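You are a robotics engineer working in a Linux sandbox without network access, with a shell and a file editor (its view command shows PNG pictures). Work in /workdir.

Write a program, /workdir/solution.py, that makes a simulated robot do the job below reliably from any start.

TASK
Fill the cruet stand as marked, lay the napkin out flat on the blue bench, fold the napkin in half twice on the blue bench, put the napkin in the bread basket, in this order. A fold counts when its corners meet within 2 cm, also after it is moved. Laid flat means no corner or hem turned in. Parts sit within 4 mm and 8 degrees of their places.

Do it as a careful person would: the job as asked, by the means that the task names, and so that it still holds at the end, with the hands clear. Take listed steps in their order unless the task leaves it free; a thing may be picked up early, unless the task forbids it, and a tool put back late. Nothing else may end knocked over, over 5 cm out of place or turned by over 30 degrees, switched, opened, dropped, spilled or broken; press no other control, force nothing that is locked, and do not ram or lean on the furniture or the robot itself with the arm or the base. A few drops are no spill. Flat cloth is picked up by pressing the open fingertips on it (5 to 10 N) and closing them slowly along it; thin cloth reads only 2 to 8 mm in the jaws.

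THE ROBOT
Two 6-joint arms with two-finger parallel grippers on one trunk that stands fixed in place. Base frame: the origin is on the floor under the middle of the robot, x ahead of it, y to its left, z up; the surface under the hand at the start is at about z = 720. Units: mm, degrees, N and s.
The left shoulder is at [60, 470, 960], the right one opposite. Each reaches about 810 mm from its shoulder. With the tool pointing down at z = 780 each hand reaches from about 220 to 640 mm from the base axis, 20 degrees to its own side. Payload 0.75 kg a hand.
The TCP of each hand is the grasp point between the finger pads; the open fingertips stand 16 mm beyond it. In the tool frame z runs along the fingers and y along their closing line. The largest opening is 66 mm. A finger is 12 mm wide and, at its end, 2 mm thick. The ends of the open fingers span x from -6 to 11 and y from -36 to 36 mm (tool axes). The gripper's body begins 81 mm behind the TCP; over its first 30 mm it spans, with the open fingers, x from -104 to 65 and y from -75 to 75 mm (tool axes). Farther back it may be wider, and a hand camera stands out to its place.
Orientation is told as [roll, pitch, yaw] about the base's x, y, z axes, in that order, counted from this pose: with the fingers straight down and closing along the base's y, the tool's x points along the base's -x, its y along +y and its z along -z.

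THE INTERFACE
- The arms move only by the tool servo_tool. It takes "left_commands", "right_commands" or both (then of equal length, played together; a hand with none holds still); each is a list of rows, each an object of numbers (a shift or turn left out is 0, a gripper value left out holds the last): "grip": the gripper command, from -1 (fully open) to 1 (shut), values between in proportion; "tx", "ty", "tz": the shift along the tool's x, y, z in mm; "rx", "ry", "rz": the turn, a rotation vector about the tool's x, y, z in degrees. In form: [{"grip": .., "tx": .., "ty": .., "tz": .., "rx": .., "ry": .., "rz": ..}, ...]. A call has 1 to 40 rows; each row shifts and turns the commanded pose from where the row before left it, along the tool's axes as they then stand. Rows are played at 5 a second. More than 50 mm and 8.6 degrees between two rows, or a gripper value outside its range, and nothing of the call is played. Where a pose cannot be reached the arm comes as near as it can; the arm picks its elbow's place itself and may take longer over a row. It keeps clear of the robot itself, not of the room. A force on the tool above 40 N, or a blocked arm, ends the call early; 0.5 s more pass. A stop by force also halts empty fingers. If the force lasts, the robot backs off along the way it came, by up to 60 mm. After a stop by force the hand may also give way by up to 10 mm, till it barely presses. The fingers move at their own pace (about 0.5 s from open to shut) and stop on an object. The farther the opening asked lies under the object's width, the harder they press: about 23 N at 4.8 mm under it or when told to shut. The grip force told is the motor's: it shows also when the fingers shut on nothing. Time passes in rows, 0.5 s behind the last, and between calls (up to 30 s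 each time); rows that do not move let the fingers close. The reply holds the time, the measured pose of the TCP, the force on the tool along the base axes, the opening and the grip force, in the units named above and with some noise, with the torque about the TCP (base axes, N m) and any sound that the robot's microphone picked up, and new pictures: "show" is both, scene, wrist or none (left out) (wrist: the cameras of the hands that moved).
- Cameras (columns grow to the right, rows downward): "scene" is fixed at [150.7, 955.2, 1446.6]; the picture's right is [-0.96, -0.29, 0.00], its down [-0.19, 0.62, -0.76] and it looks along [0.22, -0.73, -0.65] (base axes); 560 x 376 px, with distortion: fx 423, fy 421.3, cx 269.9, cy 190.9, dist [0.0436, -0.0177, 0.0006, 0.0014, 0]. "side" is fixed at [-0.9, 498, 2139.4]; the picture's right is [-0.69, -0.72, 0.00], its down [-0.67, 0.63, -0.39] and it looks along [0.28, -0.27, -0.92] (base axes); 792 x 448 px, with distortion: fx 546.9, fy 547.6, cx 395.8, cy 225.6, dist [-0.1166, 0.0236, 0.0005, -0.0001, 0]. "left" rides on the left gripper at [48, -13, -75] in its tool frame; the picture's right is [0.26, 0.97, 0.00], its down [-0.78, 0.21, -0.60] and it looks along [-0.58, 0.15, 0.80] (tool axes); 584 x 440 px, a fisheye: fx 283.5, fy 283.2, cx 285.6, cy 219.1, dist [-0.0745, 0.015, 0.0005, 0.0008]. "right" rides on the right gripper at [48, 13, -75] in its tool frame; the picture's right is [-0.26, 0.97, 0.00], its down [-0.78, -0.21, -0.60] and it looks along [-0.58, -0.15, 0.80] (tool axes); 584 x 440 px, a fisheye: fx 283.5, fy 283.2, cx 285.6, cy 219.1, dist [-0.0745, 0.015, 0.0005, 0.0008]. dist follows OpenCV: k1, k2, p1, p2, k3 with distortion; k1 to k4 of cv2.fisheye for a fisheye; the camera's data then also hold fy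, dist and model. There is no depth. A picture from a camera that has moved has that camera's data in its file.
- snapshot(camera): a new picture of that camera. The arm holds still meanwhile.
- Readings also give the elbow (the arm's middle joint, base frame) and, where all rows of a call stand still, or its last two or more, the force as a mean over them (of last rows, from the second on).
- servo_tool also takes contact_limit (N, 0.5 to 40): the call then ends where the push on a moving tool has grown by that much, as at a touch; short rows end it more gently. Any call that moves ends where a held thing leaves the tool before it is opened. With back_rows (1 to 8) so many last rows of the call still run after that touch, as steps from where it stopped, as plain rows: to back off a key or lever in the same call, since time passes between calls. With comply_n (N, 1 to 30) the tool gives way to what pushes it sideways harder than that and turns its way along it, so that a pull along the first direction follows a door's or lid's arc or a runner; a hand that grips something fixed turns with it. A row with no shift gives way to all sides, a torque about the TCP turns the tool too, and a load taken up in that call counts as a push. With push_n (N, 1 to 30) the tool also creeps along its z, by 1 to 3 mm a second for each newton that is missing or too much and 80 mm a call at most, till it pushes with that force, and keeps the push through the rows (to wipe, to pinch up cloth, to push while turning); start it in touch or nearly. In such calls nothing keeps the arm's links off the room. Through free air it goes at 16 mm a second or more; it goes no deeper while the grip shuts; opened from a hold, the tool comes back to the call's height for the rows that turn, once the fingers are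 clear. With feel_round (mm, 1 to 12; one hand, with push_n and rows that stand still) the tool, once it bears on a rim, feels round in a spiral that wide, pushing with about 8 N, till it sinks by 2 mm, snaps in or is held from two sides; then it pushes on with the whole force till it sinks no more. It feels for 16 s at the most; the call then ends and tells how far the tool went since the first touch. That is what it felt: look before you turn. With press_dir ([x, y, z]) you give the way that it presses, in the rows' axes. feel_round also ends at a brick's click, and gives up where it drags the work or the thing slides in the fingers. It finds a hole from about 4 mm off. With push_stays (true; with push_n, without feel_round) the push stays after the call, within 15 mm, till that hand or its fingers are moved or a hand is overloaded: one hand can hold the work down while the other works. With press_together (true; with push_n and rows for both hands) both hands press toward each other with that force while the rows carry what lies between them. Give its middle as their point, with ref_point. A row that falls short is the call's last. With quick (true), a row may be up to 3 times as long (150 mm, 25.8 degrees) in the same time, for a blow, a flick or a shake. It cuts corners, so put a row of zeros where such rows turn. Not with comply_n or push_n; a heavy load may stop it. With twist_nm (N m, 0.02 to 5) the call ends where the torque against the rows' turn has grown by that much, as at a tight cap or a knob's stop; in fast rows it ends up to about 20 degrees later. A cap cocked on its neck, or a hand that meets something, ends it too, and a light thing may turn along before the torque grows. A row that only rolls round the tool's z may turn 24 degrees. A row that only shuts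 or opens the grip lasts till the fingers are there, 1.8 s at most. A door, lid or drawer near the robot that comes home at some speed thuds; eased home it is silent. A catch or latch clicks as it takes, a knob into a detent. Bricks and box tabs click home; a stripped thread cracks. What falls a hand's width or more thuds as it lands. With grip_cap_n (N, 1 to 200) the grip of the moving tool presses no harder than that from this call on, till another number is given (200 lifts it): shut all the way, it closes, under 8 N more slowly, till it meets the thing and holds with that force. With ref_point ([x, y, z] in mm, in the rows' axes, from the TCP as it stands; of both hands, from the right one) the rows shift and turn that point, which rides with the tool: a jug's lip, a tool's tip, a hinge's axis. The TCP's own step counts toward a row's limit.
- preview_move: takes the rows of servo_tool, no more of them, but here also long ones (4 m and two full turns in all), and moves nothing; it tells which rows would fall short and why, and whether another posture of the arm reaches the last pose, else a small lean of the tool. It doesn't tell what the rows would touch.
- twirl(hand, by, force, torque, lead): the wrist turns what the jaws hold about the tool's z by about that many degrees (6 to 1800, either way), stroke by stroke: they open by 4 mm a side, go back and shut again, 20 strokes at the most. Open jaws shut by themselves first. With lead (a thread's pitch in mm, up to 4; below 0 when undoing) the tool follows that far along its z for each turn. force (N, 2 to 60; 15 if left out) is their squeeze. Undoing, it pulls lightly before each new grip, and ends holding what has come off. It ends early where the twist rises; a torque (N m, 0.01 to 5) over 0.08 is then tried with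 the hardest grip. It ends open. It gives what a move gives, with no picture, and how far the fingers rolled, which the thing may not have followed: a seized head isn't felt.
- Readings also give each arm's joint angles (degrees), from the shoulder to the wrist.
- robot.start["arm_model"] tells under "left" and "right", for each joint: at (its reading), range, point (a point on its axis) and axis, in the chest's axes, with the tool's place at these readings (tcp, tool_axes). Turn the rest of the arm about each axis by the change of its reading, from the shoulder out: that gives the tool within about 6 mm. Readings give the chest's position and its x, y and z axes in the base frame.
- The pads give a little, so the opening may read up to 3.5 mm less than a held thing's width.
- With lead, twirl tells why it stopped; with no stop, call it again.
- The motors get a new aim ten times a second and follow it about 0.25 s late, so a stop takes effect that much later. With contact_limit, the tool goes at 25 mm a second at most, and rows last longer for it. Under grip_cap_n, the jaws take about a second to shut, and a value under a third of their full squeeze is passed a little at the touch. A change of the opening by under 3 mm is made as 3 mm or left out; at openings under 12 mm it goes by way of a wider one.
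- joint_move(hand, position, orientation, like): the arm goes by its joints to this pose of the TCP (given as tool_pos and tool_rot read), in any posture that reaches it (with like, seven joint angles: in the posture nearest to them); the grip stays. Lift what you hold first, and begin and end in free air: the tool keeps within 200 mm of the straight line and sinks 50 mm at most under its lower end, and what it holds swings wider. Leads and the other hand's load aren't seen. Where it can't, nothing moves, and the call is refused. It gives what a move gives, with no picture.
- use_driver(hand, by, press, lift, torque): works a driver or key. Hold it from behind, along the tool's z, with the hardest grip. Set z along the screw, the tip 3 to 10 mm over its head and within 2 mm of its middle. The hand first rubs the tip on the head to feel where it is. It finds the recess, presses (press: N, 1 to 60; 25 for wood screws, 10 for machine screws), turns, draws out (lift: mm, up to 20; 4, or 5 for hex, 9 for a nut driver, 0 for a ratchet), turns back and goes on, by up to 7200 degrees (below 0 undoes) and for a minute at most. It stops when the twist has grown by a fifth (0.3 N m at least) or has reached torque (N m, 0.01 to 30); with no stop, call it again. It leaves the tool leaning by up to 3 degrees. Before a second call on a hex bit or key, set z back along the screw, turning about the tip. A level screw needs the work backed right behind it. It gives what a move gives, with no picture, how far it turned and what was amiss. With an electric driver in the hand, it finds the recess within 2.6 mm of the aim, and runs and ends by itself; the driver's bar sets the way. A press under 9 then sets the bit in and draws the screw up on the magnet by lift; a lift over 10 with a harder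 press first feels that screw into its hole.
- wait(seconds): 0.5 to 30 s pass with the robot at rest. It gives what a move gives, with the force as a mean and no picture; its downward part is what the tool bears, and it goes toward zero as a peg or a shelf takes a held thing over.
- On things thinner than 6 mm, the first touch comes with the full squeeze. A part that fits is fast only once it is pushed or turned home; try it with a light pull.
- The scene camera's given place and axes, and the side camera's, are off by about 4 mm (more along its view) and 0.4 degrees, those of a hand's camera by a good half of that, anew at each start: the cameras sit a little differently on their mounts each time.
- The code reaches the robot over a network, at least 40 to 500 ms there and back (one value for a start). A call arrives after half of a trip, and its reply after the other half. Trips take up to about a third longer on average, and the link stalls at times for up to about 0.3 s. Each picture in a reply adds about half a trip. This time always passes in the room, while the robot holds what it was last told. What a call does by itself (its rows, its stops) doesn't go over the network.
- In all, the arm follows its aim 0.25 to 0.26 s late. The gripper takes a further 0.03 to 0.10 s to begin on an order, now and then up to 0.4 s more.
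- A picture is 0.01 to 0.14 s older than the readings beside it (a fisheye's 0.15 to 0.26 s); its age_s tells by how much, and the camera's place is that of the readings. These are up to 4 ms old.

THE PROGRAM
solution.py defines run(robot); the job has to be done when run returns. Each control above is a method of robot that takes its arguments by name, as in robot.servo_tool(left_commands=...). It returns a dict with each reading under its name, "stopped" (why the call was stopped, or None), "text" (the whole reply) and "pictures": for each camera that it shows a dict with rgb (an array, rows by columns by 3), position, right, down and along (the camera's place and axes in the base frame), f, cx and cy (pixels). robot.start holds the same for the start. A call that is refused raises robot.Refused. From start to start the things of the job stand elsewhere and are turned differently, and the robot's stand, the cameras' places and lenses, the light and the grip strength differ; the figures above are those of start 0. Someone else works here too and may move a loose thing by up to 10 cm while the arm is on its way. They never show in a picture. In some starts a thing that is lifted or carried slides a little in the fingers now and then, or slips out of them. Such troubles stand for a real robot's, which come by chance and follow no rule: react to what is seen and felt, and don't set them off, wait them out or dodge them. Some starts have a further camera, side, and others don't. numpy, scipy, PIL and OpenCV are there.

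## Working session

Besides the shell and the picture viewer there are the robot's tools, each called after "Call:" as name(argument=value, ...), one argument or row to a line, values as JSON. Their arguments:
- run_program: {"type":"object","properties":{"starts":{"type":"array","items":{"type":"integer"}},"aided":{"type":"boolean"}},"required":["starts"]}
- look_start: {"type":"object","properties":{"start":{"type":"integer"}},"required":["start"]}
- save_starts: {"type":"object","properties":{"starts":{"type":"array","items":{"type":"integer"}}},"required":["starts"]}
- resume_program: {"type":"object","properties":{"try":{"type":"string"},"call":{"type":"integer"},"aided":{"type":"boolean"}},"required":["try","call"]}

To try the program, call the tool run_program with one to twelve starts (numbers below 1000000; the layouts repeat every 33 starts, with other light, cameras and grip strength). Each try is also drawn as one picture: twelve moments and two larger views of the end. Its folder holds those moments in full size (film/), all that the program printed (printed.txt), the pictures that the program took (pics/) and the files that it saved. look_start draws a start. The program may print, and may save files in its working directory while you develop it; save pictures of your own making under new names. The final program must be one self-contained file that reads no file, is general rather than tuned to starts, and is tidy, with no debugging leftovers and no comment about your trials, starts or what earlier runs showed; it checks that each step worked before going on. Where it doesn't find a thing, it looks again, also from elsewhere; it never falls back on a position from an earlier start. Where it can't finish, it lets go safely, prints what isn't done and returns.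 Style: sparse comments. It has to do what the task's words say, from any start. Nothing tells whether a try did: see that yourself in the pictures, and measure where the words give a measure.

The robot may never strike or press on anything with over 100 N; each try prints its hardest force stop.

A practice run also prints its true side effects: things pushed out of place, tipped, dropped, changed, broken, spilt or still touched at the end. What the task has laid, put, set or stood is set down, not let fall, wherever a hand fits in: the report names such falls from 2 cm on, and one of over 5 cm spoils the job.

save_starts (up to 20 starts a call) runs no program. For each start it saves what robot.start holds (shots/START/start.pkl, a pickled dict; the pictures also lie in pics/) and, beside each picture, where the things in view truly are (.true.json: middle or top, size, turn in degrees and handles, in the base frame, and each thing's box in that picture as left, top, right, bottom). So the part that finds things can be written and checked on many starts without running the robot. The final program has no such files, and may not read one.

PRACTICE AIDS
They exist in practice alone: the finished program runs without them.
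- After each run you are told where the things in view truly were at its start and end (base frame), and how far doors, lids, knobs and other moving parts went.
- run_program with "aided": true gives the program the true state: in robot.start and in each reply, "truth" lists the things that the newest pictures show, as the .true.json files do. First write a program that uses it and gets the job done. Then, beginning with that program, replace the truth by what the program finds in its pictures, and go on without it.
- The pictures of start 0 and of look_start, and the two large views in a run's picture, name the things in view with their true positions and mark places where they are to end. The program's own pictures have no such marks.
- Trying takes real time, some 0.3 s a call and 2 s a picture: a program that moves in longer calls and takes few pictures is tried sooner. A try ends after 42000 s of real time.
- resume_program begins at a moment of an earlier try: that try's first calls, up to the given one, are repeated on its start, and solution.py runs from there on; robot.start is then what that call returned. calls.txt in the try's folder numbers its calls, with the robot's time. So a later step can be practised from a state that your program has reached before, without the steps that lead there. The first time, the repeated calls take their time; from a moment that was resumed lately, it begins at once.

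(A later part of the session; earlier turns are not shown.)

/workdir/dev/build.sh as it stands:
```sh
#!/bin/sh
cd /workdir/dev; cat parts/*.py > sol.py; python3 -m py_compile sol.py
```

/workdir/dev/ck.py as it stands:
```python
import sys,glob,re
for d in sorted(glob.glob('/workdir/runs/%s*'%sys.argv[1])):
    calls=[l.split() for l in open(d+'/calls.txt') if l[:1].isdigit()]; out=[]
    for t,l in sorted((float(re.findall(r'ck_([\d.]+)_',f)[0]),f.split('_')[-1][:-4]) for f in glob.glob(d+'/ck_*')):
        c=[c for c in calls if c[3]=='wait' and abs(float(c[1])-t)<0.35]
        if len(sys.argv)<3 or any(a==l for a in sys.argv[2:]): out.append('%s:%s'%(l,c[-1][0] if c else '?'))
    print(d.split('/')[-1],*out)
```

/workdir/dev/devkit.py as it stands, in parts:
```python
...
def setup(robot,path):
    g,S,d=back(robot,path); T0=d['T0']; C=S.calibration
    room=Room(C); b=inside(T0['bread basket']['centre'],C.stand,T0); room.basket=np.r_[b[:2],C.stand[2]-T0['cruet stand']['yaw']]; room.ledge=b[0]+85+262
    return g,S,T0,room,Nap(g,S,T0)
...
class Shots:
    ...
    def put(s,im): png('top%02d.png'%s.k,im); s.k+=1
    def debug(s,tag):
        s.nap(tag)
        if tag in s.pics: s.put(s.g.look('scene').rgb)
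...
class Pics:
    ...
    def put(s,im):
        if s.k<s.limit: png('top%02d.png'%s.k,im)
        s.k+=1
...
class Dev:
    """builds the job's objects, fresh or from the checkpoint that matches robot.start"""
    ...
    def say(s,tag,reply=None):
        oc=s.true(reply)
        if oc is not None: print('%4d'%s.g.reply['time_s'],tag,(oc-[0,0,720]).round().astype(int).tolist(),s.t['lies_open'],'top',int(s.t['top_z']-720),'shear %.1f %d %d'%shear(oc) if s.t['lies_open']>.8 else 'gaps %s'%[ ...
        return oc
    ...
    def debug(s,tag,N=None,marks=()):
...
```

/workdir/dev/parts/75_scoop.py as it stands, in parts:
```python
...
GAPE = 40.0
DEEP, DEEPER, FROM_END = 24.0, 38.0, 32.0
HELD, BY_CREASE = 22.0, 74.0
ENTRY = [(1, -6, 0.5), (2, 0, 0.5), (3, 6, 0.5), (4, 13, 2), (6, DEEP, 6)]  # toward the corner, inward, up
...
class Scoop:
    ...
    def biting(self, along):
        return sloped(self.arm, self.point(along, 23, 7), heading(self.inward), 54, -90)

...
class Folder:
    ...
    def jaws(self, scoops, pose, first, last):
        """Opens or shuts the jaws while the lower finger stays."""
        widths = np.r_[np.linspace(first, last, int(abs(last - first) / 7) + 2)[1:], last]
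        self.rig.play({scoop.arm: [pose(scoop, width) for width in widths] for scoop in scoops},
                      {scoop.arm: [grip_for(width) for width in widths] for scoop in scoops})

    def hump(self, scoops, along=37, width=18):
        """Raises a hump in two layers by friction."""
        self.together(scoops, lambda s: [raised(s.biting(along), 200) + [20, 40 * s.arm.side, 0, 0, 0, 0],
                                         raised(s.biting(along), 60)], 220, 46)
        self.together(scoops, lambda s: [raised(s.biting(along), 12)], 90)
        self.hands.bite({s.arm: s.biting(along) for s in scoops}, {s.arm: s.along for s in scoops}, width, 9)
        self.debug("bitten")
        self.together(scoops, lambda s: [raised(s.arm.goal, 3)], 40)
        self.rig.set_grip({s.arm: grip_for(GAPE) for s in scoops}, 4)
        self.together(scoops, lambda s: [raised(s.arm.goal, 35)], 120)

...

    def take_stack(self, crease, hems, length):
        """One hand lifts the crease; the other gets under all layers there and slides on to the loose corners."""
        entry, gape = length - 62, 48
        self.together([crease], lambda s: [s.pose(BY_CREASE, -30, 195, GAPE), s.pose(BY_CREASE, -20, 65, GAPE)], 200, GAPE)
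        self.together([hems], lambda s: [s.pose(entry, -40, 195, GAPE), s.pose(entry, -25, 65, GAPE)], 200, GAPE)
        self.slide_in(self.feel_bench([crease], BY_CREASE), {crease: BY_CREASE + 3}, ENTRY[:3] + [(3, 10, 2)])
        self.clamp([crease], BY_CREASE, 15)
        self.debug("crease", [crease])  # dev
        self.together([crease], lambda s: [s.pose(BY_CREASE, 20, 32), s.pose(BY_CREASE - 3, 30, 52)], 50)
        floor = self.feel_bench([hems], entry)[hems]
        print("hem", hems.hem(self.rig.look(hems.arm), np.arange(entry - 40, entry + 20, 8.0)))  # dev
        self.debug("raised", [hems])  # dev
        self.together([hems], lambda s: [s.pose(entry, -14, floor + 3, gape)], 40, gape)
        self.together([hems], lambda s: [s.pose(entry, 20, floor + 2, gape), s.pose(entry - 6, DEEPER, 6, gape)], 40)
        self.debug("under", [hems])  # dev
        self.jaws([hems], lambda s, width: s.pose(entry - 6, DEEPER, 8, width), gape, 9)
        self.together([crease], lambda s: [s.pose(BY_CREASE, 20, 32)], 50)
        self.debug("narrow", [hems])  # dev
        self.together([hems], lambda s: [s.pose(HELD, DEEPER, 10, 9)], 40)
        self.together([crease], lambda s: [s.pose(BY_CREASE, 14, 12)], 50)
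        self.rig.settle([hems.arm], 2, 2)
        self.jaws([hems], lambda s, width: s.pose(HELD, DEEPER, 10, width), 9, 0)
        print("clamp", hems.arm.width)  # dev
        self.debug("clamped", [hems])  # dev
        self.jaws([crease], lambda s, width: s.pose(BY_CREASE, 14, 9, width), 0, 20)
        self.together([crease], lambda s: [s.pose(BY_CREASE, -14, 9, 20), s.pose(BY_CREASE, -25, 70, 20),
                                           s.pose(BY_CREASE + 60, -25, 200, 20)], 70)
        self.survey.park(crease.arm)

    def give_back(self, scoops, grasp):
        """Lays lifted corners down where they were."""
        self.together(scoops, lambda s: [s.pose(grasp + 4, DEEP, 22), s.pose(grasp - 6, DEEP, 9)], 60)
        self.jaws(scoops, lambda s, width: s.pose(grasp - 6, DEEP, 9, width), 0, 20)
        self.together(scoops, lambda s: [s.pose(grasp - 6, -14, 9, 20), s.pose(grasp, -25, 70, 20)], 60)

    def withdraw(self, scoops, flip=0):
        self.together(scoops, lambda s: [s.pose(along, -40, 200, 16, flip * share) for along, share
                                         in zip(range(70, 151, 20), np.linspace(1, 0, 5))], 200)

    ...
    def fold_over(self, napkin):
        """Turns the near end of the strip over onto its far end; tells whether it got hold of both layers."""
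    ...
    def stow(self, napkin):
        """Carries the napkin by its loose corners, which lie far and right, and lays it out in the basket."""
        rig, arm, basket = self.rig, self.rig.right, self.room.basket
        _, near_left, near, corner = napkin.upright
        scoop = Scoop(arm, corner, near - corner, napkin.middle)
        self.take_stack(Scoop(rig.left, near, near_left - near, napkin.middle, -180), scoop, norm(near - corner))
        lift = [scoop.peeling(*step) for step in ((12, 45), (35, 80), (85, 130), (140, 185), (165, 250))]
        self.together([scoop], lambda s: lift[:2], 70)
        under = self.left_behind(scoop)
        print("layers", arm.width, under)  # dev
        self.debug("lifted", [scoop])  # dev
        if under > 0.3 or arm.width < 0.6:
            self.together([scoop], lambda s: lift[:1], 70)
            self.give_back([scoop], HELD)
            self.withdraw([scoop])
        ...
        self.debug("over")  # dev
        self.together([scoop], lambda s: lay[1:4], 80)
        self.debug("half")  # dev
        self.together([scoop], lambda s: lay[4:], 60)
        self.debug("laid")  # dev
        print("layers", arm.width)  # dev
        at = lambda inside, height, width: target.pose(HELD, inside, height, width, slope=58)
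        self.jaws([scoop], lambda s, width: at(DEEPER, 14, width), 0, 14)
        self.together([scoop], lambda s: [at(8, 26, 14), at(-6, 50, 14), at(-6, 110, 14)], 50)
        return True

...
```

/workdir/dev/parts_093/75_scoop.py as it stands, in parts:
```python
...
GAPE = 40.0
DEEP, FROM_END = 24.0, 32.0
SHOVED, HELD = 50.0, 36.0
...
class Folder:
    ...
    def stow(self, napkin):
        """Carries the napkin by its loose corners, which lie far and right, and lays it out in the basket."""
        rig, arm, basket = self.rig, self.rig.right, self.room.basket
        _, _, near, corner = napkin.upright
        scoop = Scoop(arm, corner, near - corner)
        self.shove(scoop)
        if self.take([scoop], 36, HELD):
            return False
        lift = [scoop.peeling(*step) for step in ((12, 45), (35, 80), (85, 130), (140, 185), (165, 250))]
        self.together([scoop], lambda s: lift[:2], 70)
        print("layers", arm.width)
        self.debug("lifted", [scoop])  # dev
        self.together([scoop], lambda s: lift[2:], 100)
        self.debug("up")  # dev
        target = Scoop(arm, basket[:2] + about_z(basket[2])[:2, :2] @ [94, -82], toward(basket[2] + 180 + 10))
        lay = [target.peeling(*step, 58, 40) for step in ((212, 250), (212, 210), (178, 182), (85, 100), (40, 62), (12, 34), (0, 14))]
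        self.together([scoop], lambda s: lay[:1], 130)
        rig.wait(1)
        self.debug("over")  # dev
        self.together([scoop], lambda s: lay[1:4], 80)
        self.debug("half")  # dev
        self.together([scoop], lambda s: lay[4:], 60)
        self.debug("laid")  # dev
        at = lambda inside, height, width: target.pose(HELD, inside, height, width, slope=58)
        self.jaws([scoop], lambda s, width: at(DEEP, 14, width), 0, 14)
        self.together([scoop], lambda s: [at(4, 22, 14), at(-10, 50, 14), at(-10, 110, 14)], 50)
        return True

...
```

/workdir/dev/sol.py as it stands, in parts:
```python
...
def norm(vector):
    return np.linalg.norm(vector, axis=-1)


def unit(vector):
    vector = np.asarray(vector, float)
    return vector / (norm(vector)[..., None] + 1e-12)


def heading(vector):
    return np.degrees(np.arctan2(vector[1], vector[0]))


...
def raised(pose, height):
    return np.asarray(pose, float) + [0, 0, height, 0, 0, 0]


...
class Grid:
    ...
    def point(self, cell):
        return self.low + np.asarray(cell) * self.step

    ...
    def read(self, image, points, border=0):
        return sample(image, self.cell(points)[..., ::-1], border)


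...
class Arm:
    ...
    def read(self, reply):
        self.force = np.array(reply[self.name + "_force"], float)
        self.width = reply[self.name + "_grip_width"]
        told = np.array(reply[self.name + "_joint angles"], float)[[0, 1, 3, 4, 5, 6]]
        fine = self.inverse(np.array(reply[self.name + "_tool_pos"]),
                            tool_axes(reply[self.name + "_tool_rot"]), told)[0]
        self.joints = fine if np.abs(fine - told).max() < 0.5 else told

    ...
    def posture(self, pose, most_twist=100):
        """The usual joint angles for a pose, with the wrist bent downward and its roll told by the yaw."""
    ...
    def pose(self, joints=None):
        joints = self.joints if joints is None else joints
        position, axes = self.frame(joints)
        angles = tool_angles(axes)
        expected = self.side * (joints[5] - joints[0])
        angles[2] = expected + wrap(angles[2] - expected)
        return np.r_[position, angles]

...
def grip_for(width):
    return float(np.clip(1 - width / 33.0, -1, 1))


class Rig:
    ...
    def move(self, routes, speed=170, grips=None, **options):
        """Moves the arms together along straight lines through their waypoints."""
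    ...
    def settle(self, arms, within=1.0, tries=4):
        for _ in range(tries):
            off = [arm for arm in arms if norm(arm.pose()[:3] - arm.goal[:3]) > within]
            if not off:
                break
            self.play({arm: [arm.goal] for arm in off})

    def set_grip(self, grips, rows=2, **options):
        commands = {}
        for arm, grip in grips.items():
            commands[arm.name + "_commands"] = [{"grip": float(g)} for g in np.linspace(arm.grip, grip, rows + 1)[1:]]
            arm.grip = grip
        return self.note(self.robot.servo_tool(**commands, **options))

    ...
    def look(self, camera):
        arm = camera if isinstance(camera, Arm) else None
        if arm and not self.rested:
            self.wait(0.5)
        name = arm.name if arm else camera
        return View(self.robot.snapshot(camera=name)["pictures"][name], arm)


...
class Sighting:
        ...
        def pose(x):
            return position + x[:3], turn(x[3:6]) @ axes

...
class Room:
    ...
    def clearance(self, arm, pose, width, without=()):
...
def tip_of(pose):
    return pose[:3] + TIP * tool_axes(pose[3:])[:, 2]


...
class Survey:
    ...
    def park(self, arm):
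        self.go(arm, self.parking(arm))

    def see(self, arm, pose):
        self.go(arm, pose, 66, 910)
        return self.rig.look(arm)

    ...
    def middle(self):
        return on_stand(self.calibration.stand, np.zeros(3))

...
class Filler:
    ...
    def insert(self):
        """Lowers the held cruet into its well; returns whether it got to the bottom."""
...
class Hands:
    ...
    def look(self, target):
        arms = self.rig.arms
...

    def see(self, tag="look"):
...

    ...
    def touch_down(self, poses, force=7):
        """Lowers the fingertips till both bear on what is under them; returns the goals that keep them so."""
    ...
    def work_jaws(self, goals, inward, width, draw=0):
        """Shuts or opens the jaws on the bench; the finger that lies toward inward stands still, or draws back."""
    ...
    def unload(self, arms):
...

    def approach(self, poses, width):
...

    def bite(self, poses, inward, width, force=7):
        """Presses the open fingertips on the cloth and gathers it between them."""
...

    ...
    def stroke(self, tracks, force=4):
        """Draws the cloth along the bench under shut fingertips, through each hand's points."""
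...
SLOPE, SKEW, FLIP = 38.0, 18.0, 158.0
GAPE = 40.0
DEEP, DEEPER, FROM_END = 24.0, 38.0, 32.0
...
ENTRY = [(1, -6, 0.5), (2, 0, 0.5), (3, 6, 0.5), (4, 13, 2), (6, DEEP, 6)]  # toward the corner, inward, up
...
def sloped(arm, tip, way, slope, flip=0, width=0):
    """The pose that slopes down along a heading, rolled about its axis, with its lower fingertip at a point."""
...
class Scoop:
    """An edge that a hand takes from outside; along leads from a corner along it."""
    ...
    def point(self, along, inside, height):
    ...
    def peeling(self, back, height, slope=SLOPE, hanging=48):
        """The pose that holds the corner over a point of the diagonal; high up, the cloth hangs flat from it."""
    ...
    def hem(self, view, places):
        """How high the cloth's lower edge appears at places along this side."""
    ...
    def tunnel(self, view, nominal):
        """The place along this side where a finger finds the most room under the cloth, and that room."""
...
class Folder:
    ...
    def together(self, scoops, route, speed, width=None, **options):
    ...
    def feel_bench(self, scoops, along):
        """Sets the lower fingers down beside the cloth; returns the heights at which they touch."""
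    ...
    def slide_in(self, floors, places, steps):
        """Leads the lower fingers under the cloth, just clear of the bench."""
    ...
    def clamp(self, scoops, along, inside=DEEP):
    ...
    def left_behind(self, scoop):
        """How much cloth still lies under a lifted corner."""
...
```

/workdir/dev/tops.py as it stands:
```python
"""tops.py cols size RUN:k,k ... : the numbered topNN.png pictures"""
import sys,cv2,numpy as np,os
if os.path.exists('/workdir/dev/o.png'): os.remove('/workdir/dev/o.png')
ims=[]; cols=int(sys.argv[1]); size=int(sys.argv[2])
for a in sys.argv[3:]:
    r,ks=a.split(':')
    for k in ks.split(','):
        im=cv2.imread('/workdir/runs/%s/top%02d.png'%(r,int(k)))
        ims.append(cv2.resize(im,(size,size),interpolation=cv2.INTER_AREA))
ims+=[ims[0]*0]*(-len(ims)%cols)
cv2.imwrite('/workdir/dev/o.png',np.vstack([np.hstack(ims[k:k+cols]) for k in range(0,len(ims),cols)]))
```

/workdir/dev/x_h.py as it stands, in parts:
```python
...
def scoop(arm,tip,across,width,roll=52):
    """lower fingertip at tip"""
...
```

```bash
cd /workdir/dev; python3 ck.py 102 | tr ' ' '\n' | grep -E 'start|fold|room' | tr '\n' ' '; echo; cat x_q.py; cat parts/30_room.py | sed -n 1,172p
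```

```text
102_start24 room:254 fold1.19:701 fold1.26:755 102_start25 room:299 fold1.5:432 fold1.7:472 fold2.14:526 fold2.21:587 fold1.38:1038 fold2.45:1097 fold2.52:1164 102_start28 room:370 102_start29 room:324 fold1.13:625 fold2.20:676 fold2.27:739 fold1.46:1105 fold2.53:1162 102_start31 room:288 fold1.7:471 fold2.14:529 fold2.21:594 fold2.28:690 fold1.46:1156 102_start32 room:373 fold1.5:509 fold1.12:558 fold1.19:611 fold1.26:660 
from devkit import *
def run(robot):
    D=Dev(robot); g,S,H,K,J=D.g,D.S,D.H,D.K,D.J; D.zooms=True; D.says=('laid','lifted','under','narrow','clamped'); previews(g)
    if D.room.basket[0]<370: S.park(g.left); S.see_basket(); D.M.make_room(); D.ck(D.label)
    N=H.see(D.label[:5])
    if D.label.startswith('fold1'):
        if not K.fold_over(N): H.see('fold1'); return
        N=H.see('fold2')
    print(J.stow(N)[1])


# ---------------------------------------------------------------- clearance

TIP = 16.0
TOUCH_Z = BENCH_Z + 3
DECK_EDGE, DECK_TOP = 181.0, 838.0
PEDESTAL_RADIUS, PEDESTAL_TOP = 105.0, 920.0
BASKET_HALF, BASKET_FLOOR, BASKET_RIM = 125.0, BENCH_Z + 6, BENCH_Z + 30


def box_surface(x, y, z, step):
    axes = [np.linspace(a, b, int(abs(b - a) / step) + 2) for a, b in (x, y, z)]
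    points = np.stack(np.meshgrid(*axes, indexing="ij"), -1)
    inner = np.zeros(points.shape[:3], bool)
    inner[1:-1, 1:-1, 1:-1] = True
    return points[~inner]


@functools.lru_cache(None)
def hand_shape(side, width):
    """Points on the gripper in the tool frame."""
    parts = [box_surface((-28, 25), (-75, 75), (-97, -72), 14),
             box_surface((25, 65), (-26 * side, 0), (-92, -68), 14),
             box_surface((-117, -40), (-28, 28), (-137, -93), 16),
             box_surface((-40, 25), (-25, 25), (-225, -97), 20)]
    for sign, z in itertools.product((1, -1), np.linspace(-72, TIP, 12)):
        low, high, thick = (np.interp(z, (-72, -50, -25, 0, TIP), values)
                            for values in ((-28, -24, -17, -8, -6), (28, 28, 20, 13, 11), (24, 22, 15, 8, 3)))
        parts.append([[x, sign * (width / 2 + y), z] for x in np.linspace(low, high, 4) for y in (0, thick)])
    return np.vstack(parts)


def hand_points(arm, pose, width):
    return hand_shape(arm.side, int(width)) @ tool_axes(pose[3:]).T + pose[:3]


def link_points(arm, pose):
    """Points along the middles of the forearm and the upper arm."""
    q = arm.posture(pose)[0] + arm.errors[:6]
    elbow = arm.shoulder + arm.upper * (about_z(-arm.side * q[0]) @ about_y(q[1] + arm.crank))[:, 2]
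    wrist = pose[:3] - arm.hand * tool_axes(pose[3:])[:, 2]
    return np.vstack([np.linspace(wrist, elbow, 12), np.linspace(elbow, arm.shoulder, 8)[1:5]])


def outside(*depths):
    """The distance from a solid, given how far a point lies beyond each of its perpendicular bounds."""
    return (np.sqrt(sum(np.maximum(depth, 0) ** 2 for depth in depths))
            + np.minimum(functools.reduce(np.maximum, depths), 0))


def from_post(points, xy, radius, top):
    return outside(norm(points[..., :2] - xy[:2]) - radius, points[..., 2] - top)


def from_block(points, place, half, top):
    local = np.abs((points[..., :2] - place[:2]) @ about_z(place[2])[:2, :2]) - half
    return outside(local[..., 0], local[..., 1], points[..., 2] - top)


def from_deck(points):
    return outside(points[..., 0] - DECK_EDGE, points[..., 2] - DECK_TOP, DECK_TOP - 52 - points[..., 2])


def from_stand(points, stand):
    local = (points - on_stand(stand, np.r_[HANDLE, 0])) @ about_z(stand[2])
    ring = outside(np.abs(local[..., 0]) - 3, norm(local[..., 1:] - [0, HANDLE_TOP - 21 - STAND_TOP]) - 22)
    return np.minimum.reduce([from_block(points, stand, STAND_HALF, STAND_TOP), ring,
                              from_post(points, on_stand(stand, np.r_[HANDLE, 0]), 4, HANDLE_TOP - 20)])


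class Room:
    """What is known to stand on and around the bench."""

    def __init__(self, calibration):
        self.calibration = calibration
        self.ledge, self.basket, self.seated = None, None, []
        self.loose, self.lying = {}, {}  # the feet of the cruets on the bench, and the axes of those that lie

    @property
    def stand(self):
        return self.calibration.stand

    def seat(self, cruet, stand=None):
        return at_height(on_stand(self.stand if stand is None else stand, cruet.well), WELL_FLOOR)

    def feet(self, stand=None):
        return {**self.loose, **{cruet: self.seat(cruet, stand) for cruet in self.seated}}

    def forget(self, cruet):
        self.lying.pop(cruet, None)
        return self.loose.pop(cruet, None)

    def hidden(self, view, margin=6, but=None, stand=None):
        """Where a picture shows fingers or cruets."""
        mask = blind(view, margin)
        for cruet, foot in self.feet(stand).items():
            for points in cruet.rings(foot, self.lying.get(cruet, UP), 2) if cruet is not but else ():
                points[:, 2] = np.maximum(points[:, 2], STAND_TOP if cruet in self.seated else 0)
                paint_hull(mask, view, points)
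        return mask

    def in_basket(self, points, margin=0):
        return from_block(at_height(points, 0), self.basket, BASKET_HALF, 2000).max() < -margin

    @property
    def front(self):
        return max(self.ledge[0] - 540, DECK_EDGE)

    def before_ledge(self, points):
        return self.ledge[0] + self.ledge[1] * points[..., 1] - points[..., 0]

    def gap(self, points, without=()):
        """How far each point is from the nearest thing, the bench's top aside."""
        z, gaps = points[..., 2], [from_deck(points)]
        if self.ledge:
            gaps.append(self.before_ledge(points) - 4 + 0.6 * np.maximum(z - BENCH_Z - 60, 0))
        if self.basket is not None and "basket" not in without:
            gaps.append(np.maximum(from_block(points, self.basket, BASKET_HALF, BASKET_RIM),
                                   -from_block(points, self.basket, BASKET_HALF - 14, 2000)))
        if "stand" not in without:
            gaps.append(from_stand(points, self.stand))
        for cruet, foot in self.feet().items():
            if cruet not in without:
                axis = self.lying.get(cruet, UP)
                along, apart = (points - foot) @ axis, norm(np.cross(points - foot, axis))
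                gaps += [outside(apart - radius, np.maximum(along - top, -along)) for radius, top in cruet.steps]
        return np.minimum.reduce(gaps)

    def clearance(self, arm, pose, width, without=()):
        points = hand_points(arm, pose, width)
        body = points[(points - pose[:3]) @ tool_axes(pose[3:])[:, 2] < -25]
        position, axes = arm.forward(arm.posture(pose)[0])
        told = hand_shape(arm.side, int(width)) @ axes.T + position  # the robot guards itself by its readings
        return min(self.gap(points, without).min(), body[:, 2].min() - BENCH_Z, from_deck(told).min() + 4,
                   from_post(told, arm.shoulder, PEDESTAL_RADIUS, PEDESTAL_TOP).min() - 2,
                   self.gap(link_points(arm, pose), without).min() - 30)


def between_hands(arms, poses, width):
    clouds = [(hand_points(arm, pose, width), link_points(arm, pose)) for arm, pose in zip(arms, poses)]
    return min(cKDTree(a).query(b)[0].min() - 30 * (i + j) - 4
               for (i, a), (j, b) in itertools.product(enumerate(clouds[0]), enumerate(clouds[1])))


def tip_of(pose):
    return pose[:3] + TIP * tool_axes(pose[3:])[:, 2]


def tipped(tip, axes, yaw):
    """The pose with the fingertips at a point, its yaw near the given one."""
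    angles = tool_angles(axes)
    angles[2] = yaw + wrap(angles[2] - yaw)
    return np.r_[tip - TIP * axes[:, 2], angles]


def leaned(arm, pose, spare=14):
    """The pose, leaning outward about the fingertips as far as the reach asks."""
    tip, axes = tip_of(pose), tool_axes(pose[3:])
    hinge = np.cross(unit(np.r_[tip[:2] - arm.shoulder[:2], 0]), UP)
    best = (-999, pose)
    for tilt in range(0, 46 if tip[2] < BENCH_Z + 60 else 76, 3):
        moved = tipped(tip, turn(tilt * hinge) @ axes, pose[5])
        room = arm.posture(moved)[1]
        if room > (spare if tip[2] > BENCH_Z + 120 else 5):
            return moved
        best = max(best, (room - tilt / 10, moved), key=lambda entry: entry[0])
    return best[1]


def leaning(arm, tip, yaw):
    return leaned(arm, tipped(tip, tool_axes([0, 0, yaw]), yaw))
```

```bash
cd /workdir/dev
cat > x_h4.py <<'E'
from devkit import *
def trial(robot,O=66,W=28,F=16,A=47,inside=23):
    D=Dev(robot); g,S,H,K,J=D.g,D.S,D.H,D.K,D.J; D.zooms=True; D.says=('laid','lifted','bitten','clamped','up','over','half')
    N=H.see('fold2'); S.park(g.left); arm=g.right
    _,near_left,near,corner=N.upright
    s=Scoop(arm,corner,near-corner,N.middle); print(corner,near)
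    b=sloped(arm,s.point(A,inside,7),heading(s.inward),54,-90)
    K.together([s],lambda s:[raised(b,200)+[20,-40,0,0,0,0],raised(b,60)],220,O)
    K.together([s],lambda s:[raised(b,12)],90)
    g.settle([arm],1.5,3); goals=H.touch_down({arm:b},F); D.say('pressed'); print(tip_of(arm.pose()),arm.force)
    H.work_jaws(goals,{arm:s.along},W); D.say('bitten'); print(arm.width)
    H.unload([arm]); K.together([s],lambda s:[raised(arm.goal,3)],40)
    g.set_grip({arm:grip_for(W+22)},4); K.together([s],lambda s:[raised(arm.goal,35)],120); D.say('free')
    nominal=A+O/2-W/2-8
    K.together([s],lambda s:[s.pose(nominal,-5,65,0,-45,46)],120)
    floors=K.feel_bench([s],nominal); K.debug('before',[s])
    v=g.look(arm); print('hem',s.hem(v,np.arange(nominal-60,nominal+50,6.)))
    place,room=s.tunnel(v,nominal); print('tunnel',place,room,floors[s])
    if room<2.5: return
    K.slide_in(floors,{s:place+2},ENTRY); D.say('in'); K.debug('in',[s])
    K.together([s],lambda s:[s.pose(place-8,DEEPER,12,GAPE)],40); D.say('deep')
    K.together([s],lambda s:[s.pose(FROM_END,DEEPER,18,GAPE)],40); D.say('slid')
    K.clamp([s],FROM_END,DEEPER); K.debug('clamped',[s])
    lift=[s.peeling(*step) for step in ((12,45),(35,80))]
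    K.together([s],lambda s:lift,70); print('layers',arm.width,K.left_behind(s)); K.debug('lifted',[s])
E
cat > ../solution.py <<'E'
import sys; sys.path.insert(0,'/workdir/dev')
from x_h4 import *
def run(robot): trial(robot)
E
bash build.sh
```

```text
(no output)
```

Call:
resume_program(
  try="102_start31",
  call=529,
  aided=true,
)

```text
start 31: the program ran to its end; ended at 1000 s after 52 calls; force stops 0; side effects: cs basket was pushed out of place; cs napkin is still touched; picture: runs/103_start31/film.png
truly, at the start (base frame, mm): cruet stand middle [310.0, 374.0, 798.0], turned -89.0 degrees; oil flask middle [409.0, 557.0, 783.0], turned 15.0 degrees; vinegar flask middle [569.0, 307.0, 783.0], turned 162.0 degrees; salt shaker middle [537.0, 422.0, 752.0], turned -39.0 degrees; pepper shaker middle [459.0, 442.0, 752.0], turned 22.0 degrees; toothpick pot middle [347.0, 222.0, 753.0], turned 168.0 degrees; napkin middle [341.0, 54.0, 742.0], its own corners [[297.0, 46.0, 728.0], [354.0, -44.0, 722.0], [322.0, 43.0, 776.0], [311.0, 186.0, 721.0]], 19% lying open; blue bench top [440.0, 60.0, 720.0], turned -90.0 degrees; bread basket top [355.0, -260.0, 726.0], turned -90.0 degrees; bread basket middle [355.0, -260.0, 735.0], turned -90.0 degrees
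truly, at the end (base frame, mm): cruet stand middle [309.0, 375.0, 798.0], turned -89.0 degrees; oil flask middle [334.0, 419.0, 791.0], turned -30.0 degrees; vinegar flask middle [337.0, 332.0, 791.0], turned -126.0 degrees; salt shaker middle [270.0, 430.0, 760.0], turned -83.0 degrees; pepper shaker middle [273.0, 319.0, 760.0], turned 42.0 degrees; toothpick pot middle [271.0, 375.0, 761.0], turned -117.0 degrees; napkin middle [502.0, 22.0, 742.0], its own corners [[561.0, 12.0, 824.0], [574.0, -7.0, 805.0], [597.0, -22.0, 722.0], [558.0, 18.0, 819.0]], 23% lying open; blue bench top [440.0, 60.0, 720.0], turned -90.0 degrees; bread basket top [387.0, -369.0, 726.0], turned -89.0 degrees; leaflet middle [816.0, 113.0, 903.0], turned -91.0 degrees; bread basket middle [387.0, -369.0, 735.0], turned -89.0 degrees
 929 pic0 fold2 [[590, -65, 2], [592, -61, 2], [589, -53, 2], [590, -55, 6]] 0.25 top 29 gaps [4, 11, 8, 10, 7, 4]
   seen 0.243 [164. 155. 163. 171.]  [7. 3. 5. 4.] [5. 4.] [18, 18, 17, 14] 
[587.9 -67.6] [424.7 -83.1]
 943 pressed [[593, -62, 1], [594, -60, 0], [591, -51, 0], [591, -53, 3]] 0.25 top 29 gaps [2, 11, 9, 9, 7, 3]
[540.3 -47.8 726.9] [-9.5 -7.3 18.6]
 947 bitten [[554, -71, 1], [557, -68, 1], [556, -60, 0], [556, -61, 3]] 0.22 top 32 gaps [4, 11, 8, 10, 7, 3]
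26.4
 955 free [[574, -70, 1], [578, -66, 1], [577, -58, 1], [574, -60, 4]] 0.24 top 29 gaps [5, 12, 8, 10, 7, 4]
hem [ nan  nan -9.5 -8.  -6.  -3.5 -1.   2.5  7.  12.5 18.5  4.5  2.   1.   0.  -2.5 -3.5 -4.  -4. ]
tunnel 56.0 14.5 0.8225999713240526
 976 in [[575, -64, 1], [578, -61, 1], [577, -53, 1], [575, -55, 5]] 0.24 top 30 gaps [4, 11, 7, 9, 7, 4]
 980 deep [[574, -52, 4], [576, -49, 3], [575, -42, 3], [575, -43, 9]] 0.23 top 37 gaps [3, 10, 7, 10, 8, 6]
 983 slid [[589, -38, 6], [591, -35, 5], [593, -28, 4], [589, -28, 9]] 0.24 top 38 gaps [3, 10, 7, 10, 8, 6]
clamp [2.6]
 991 clamped [[597, -38, 12], [596, -34, 6], [598, -26, 5], [595, -30, 13]] 0.24 top 28 gaps [7, 13, 8, 8, 8, 9]
layers 2.6 0.29523809523809524
 997 lifted [[568, 10, 104], [581, -9, 85], [604, -24, 2], [565, 16, 99]] 0.23 top 104 gaps [29, 87, 8, 32]
```

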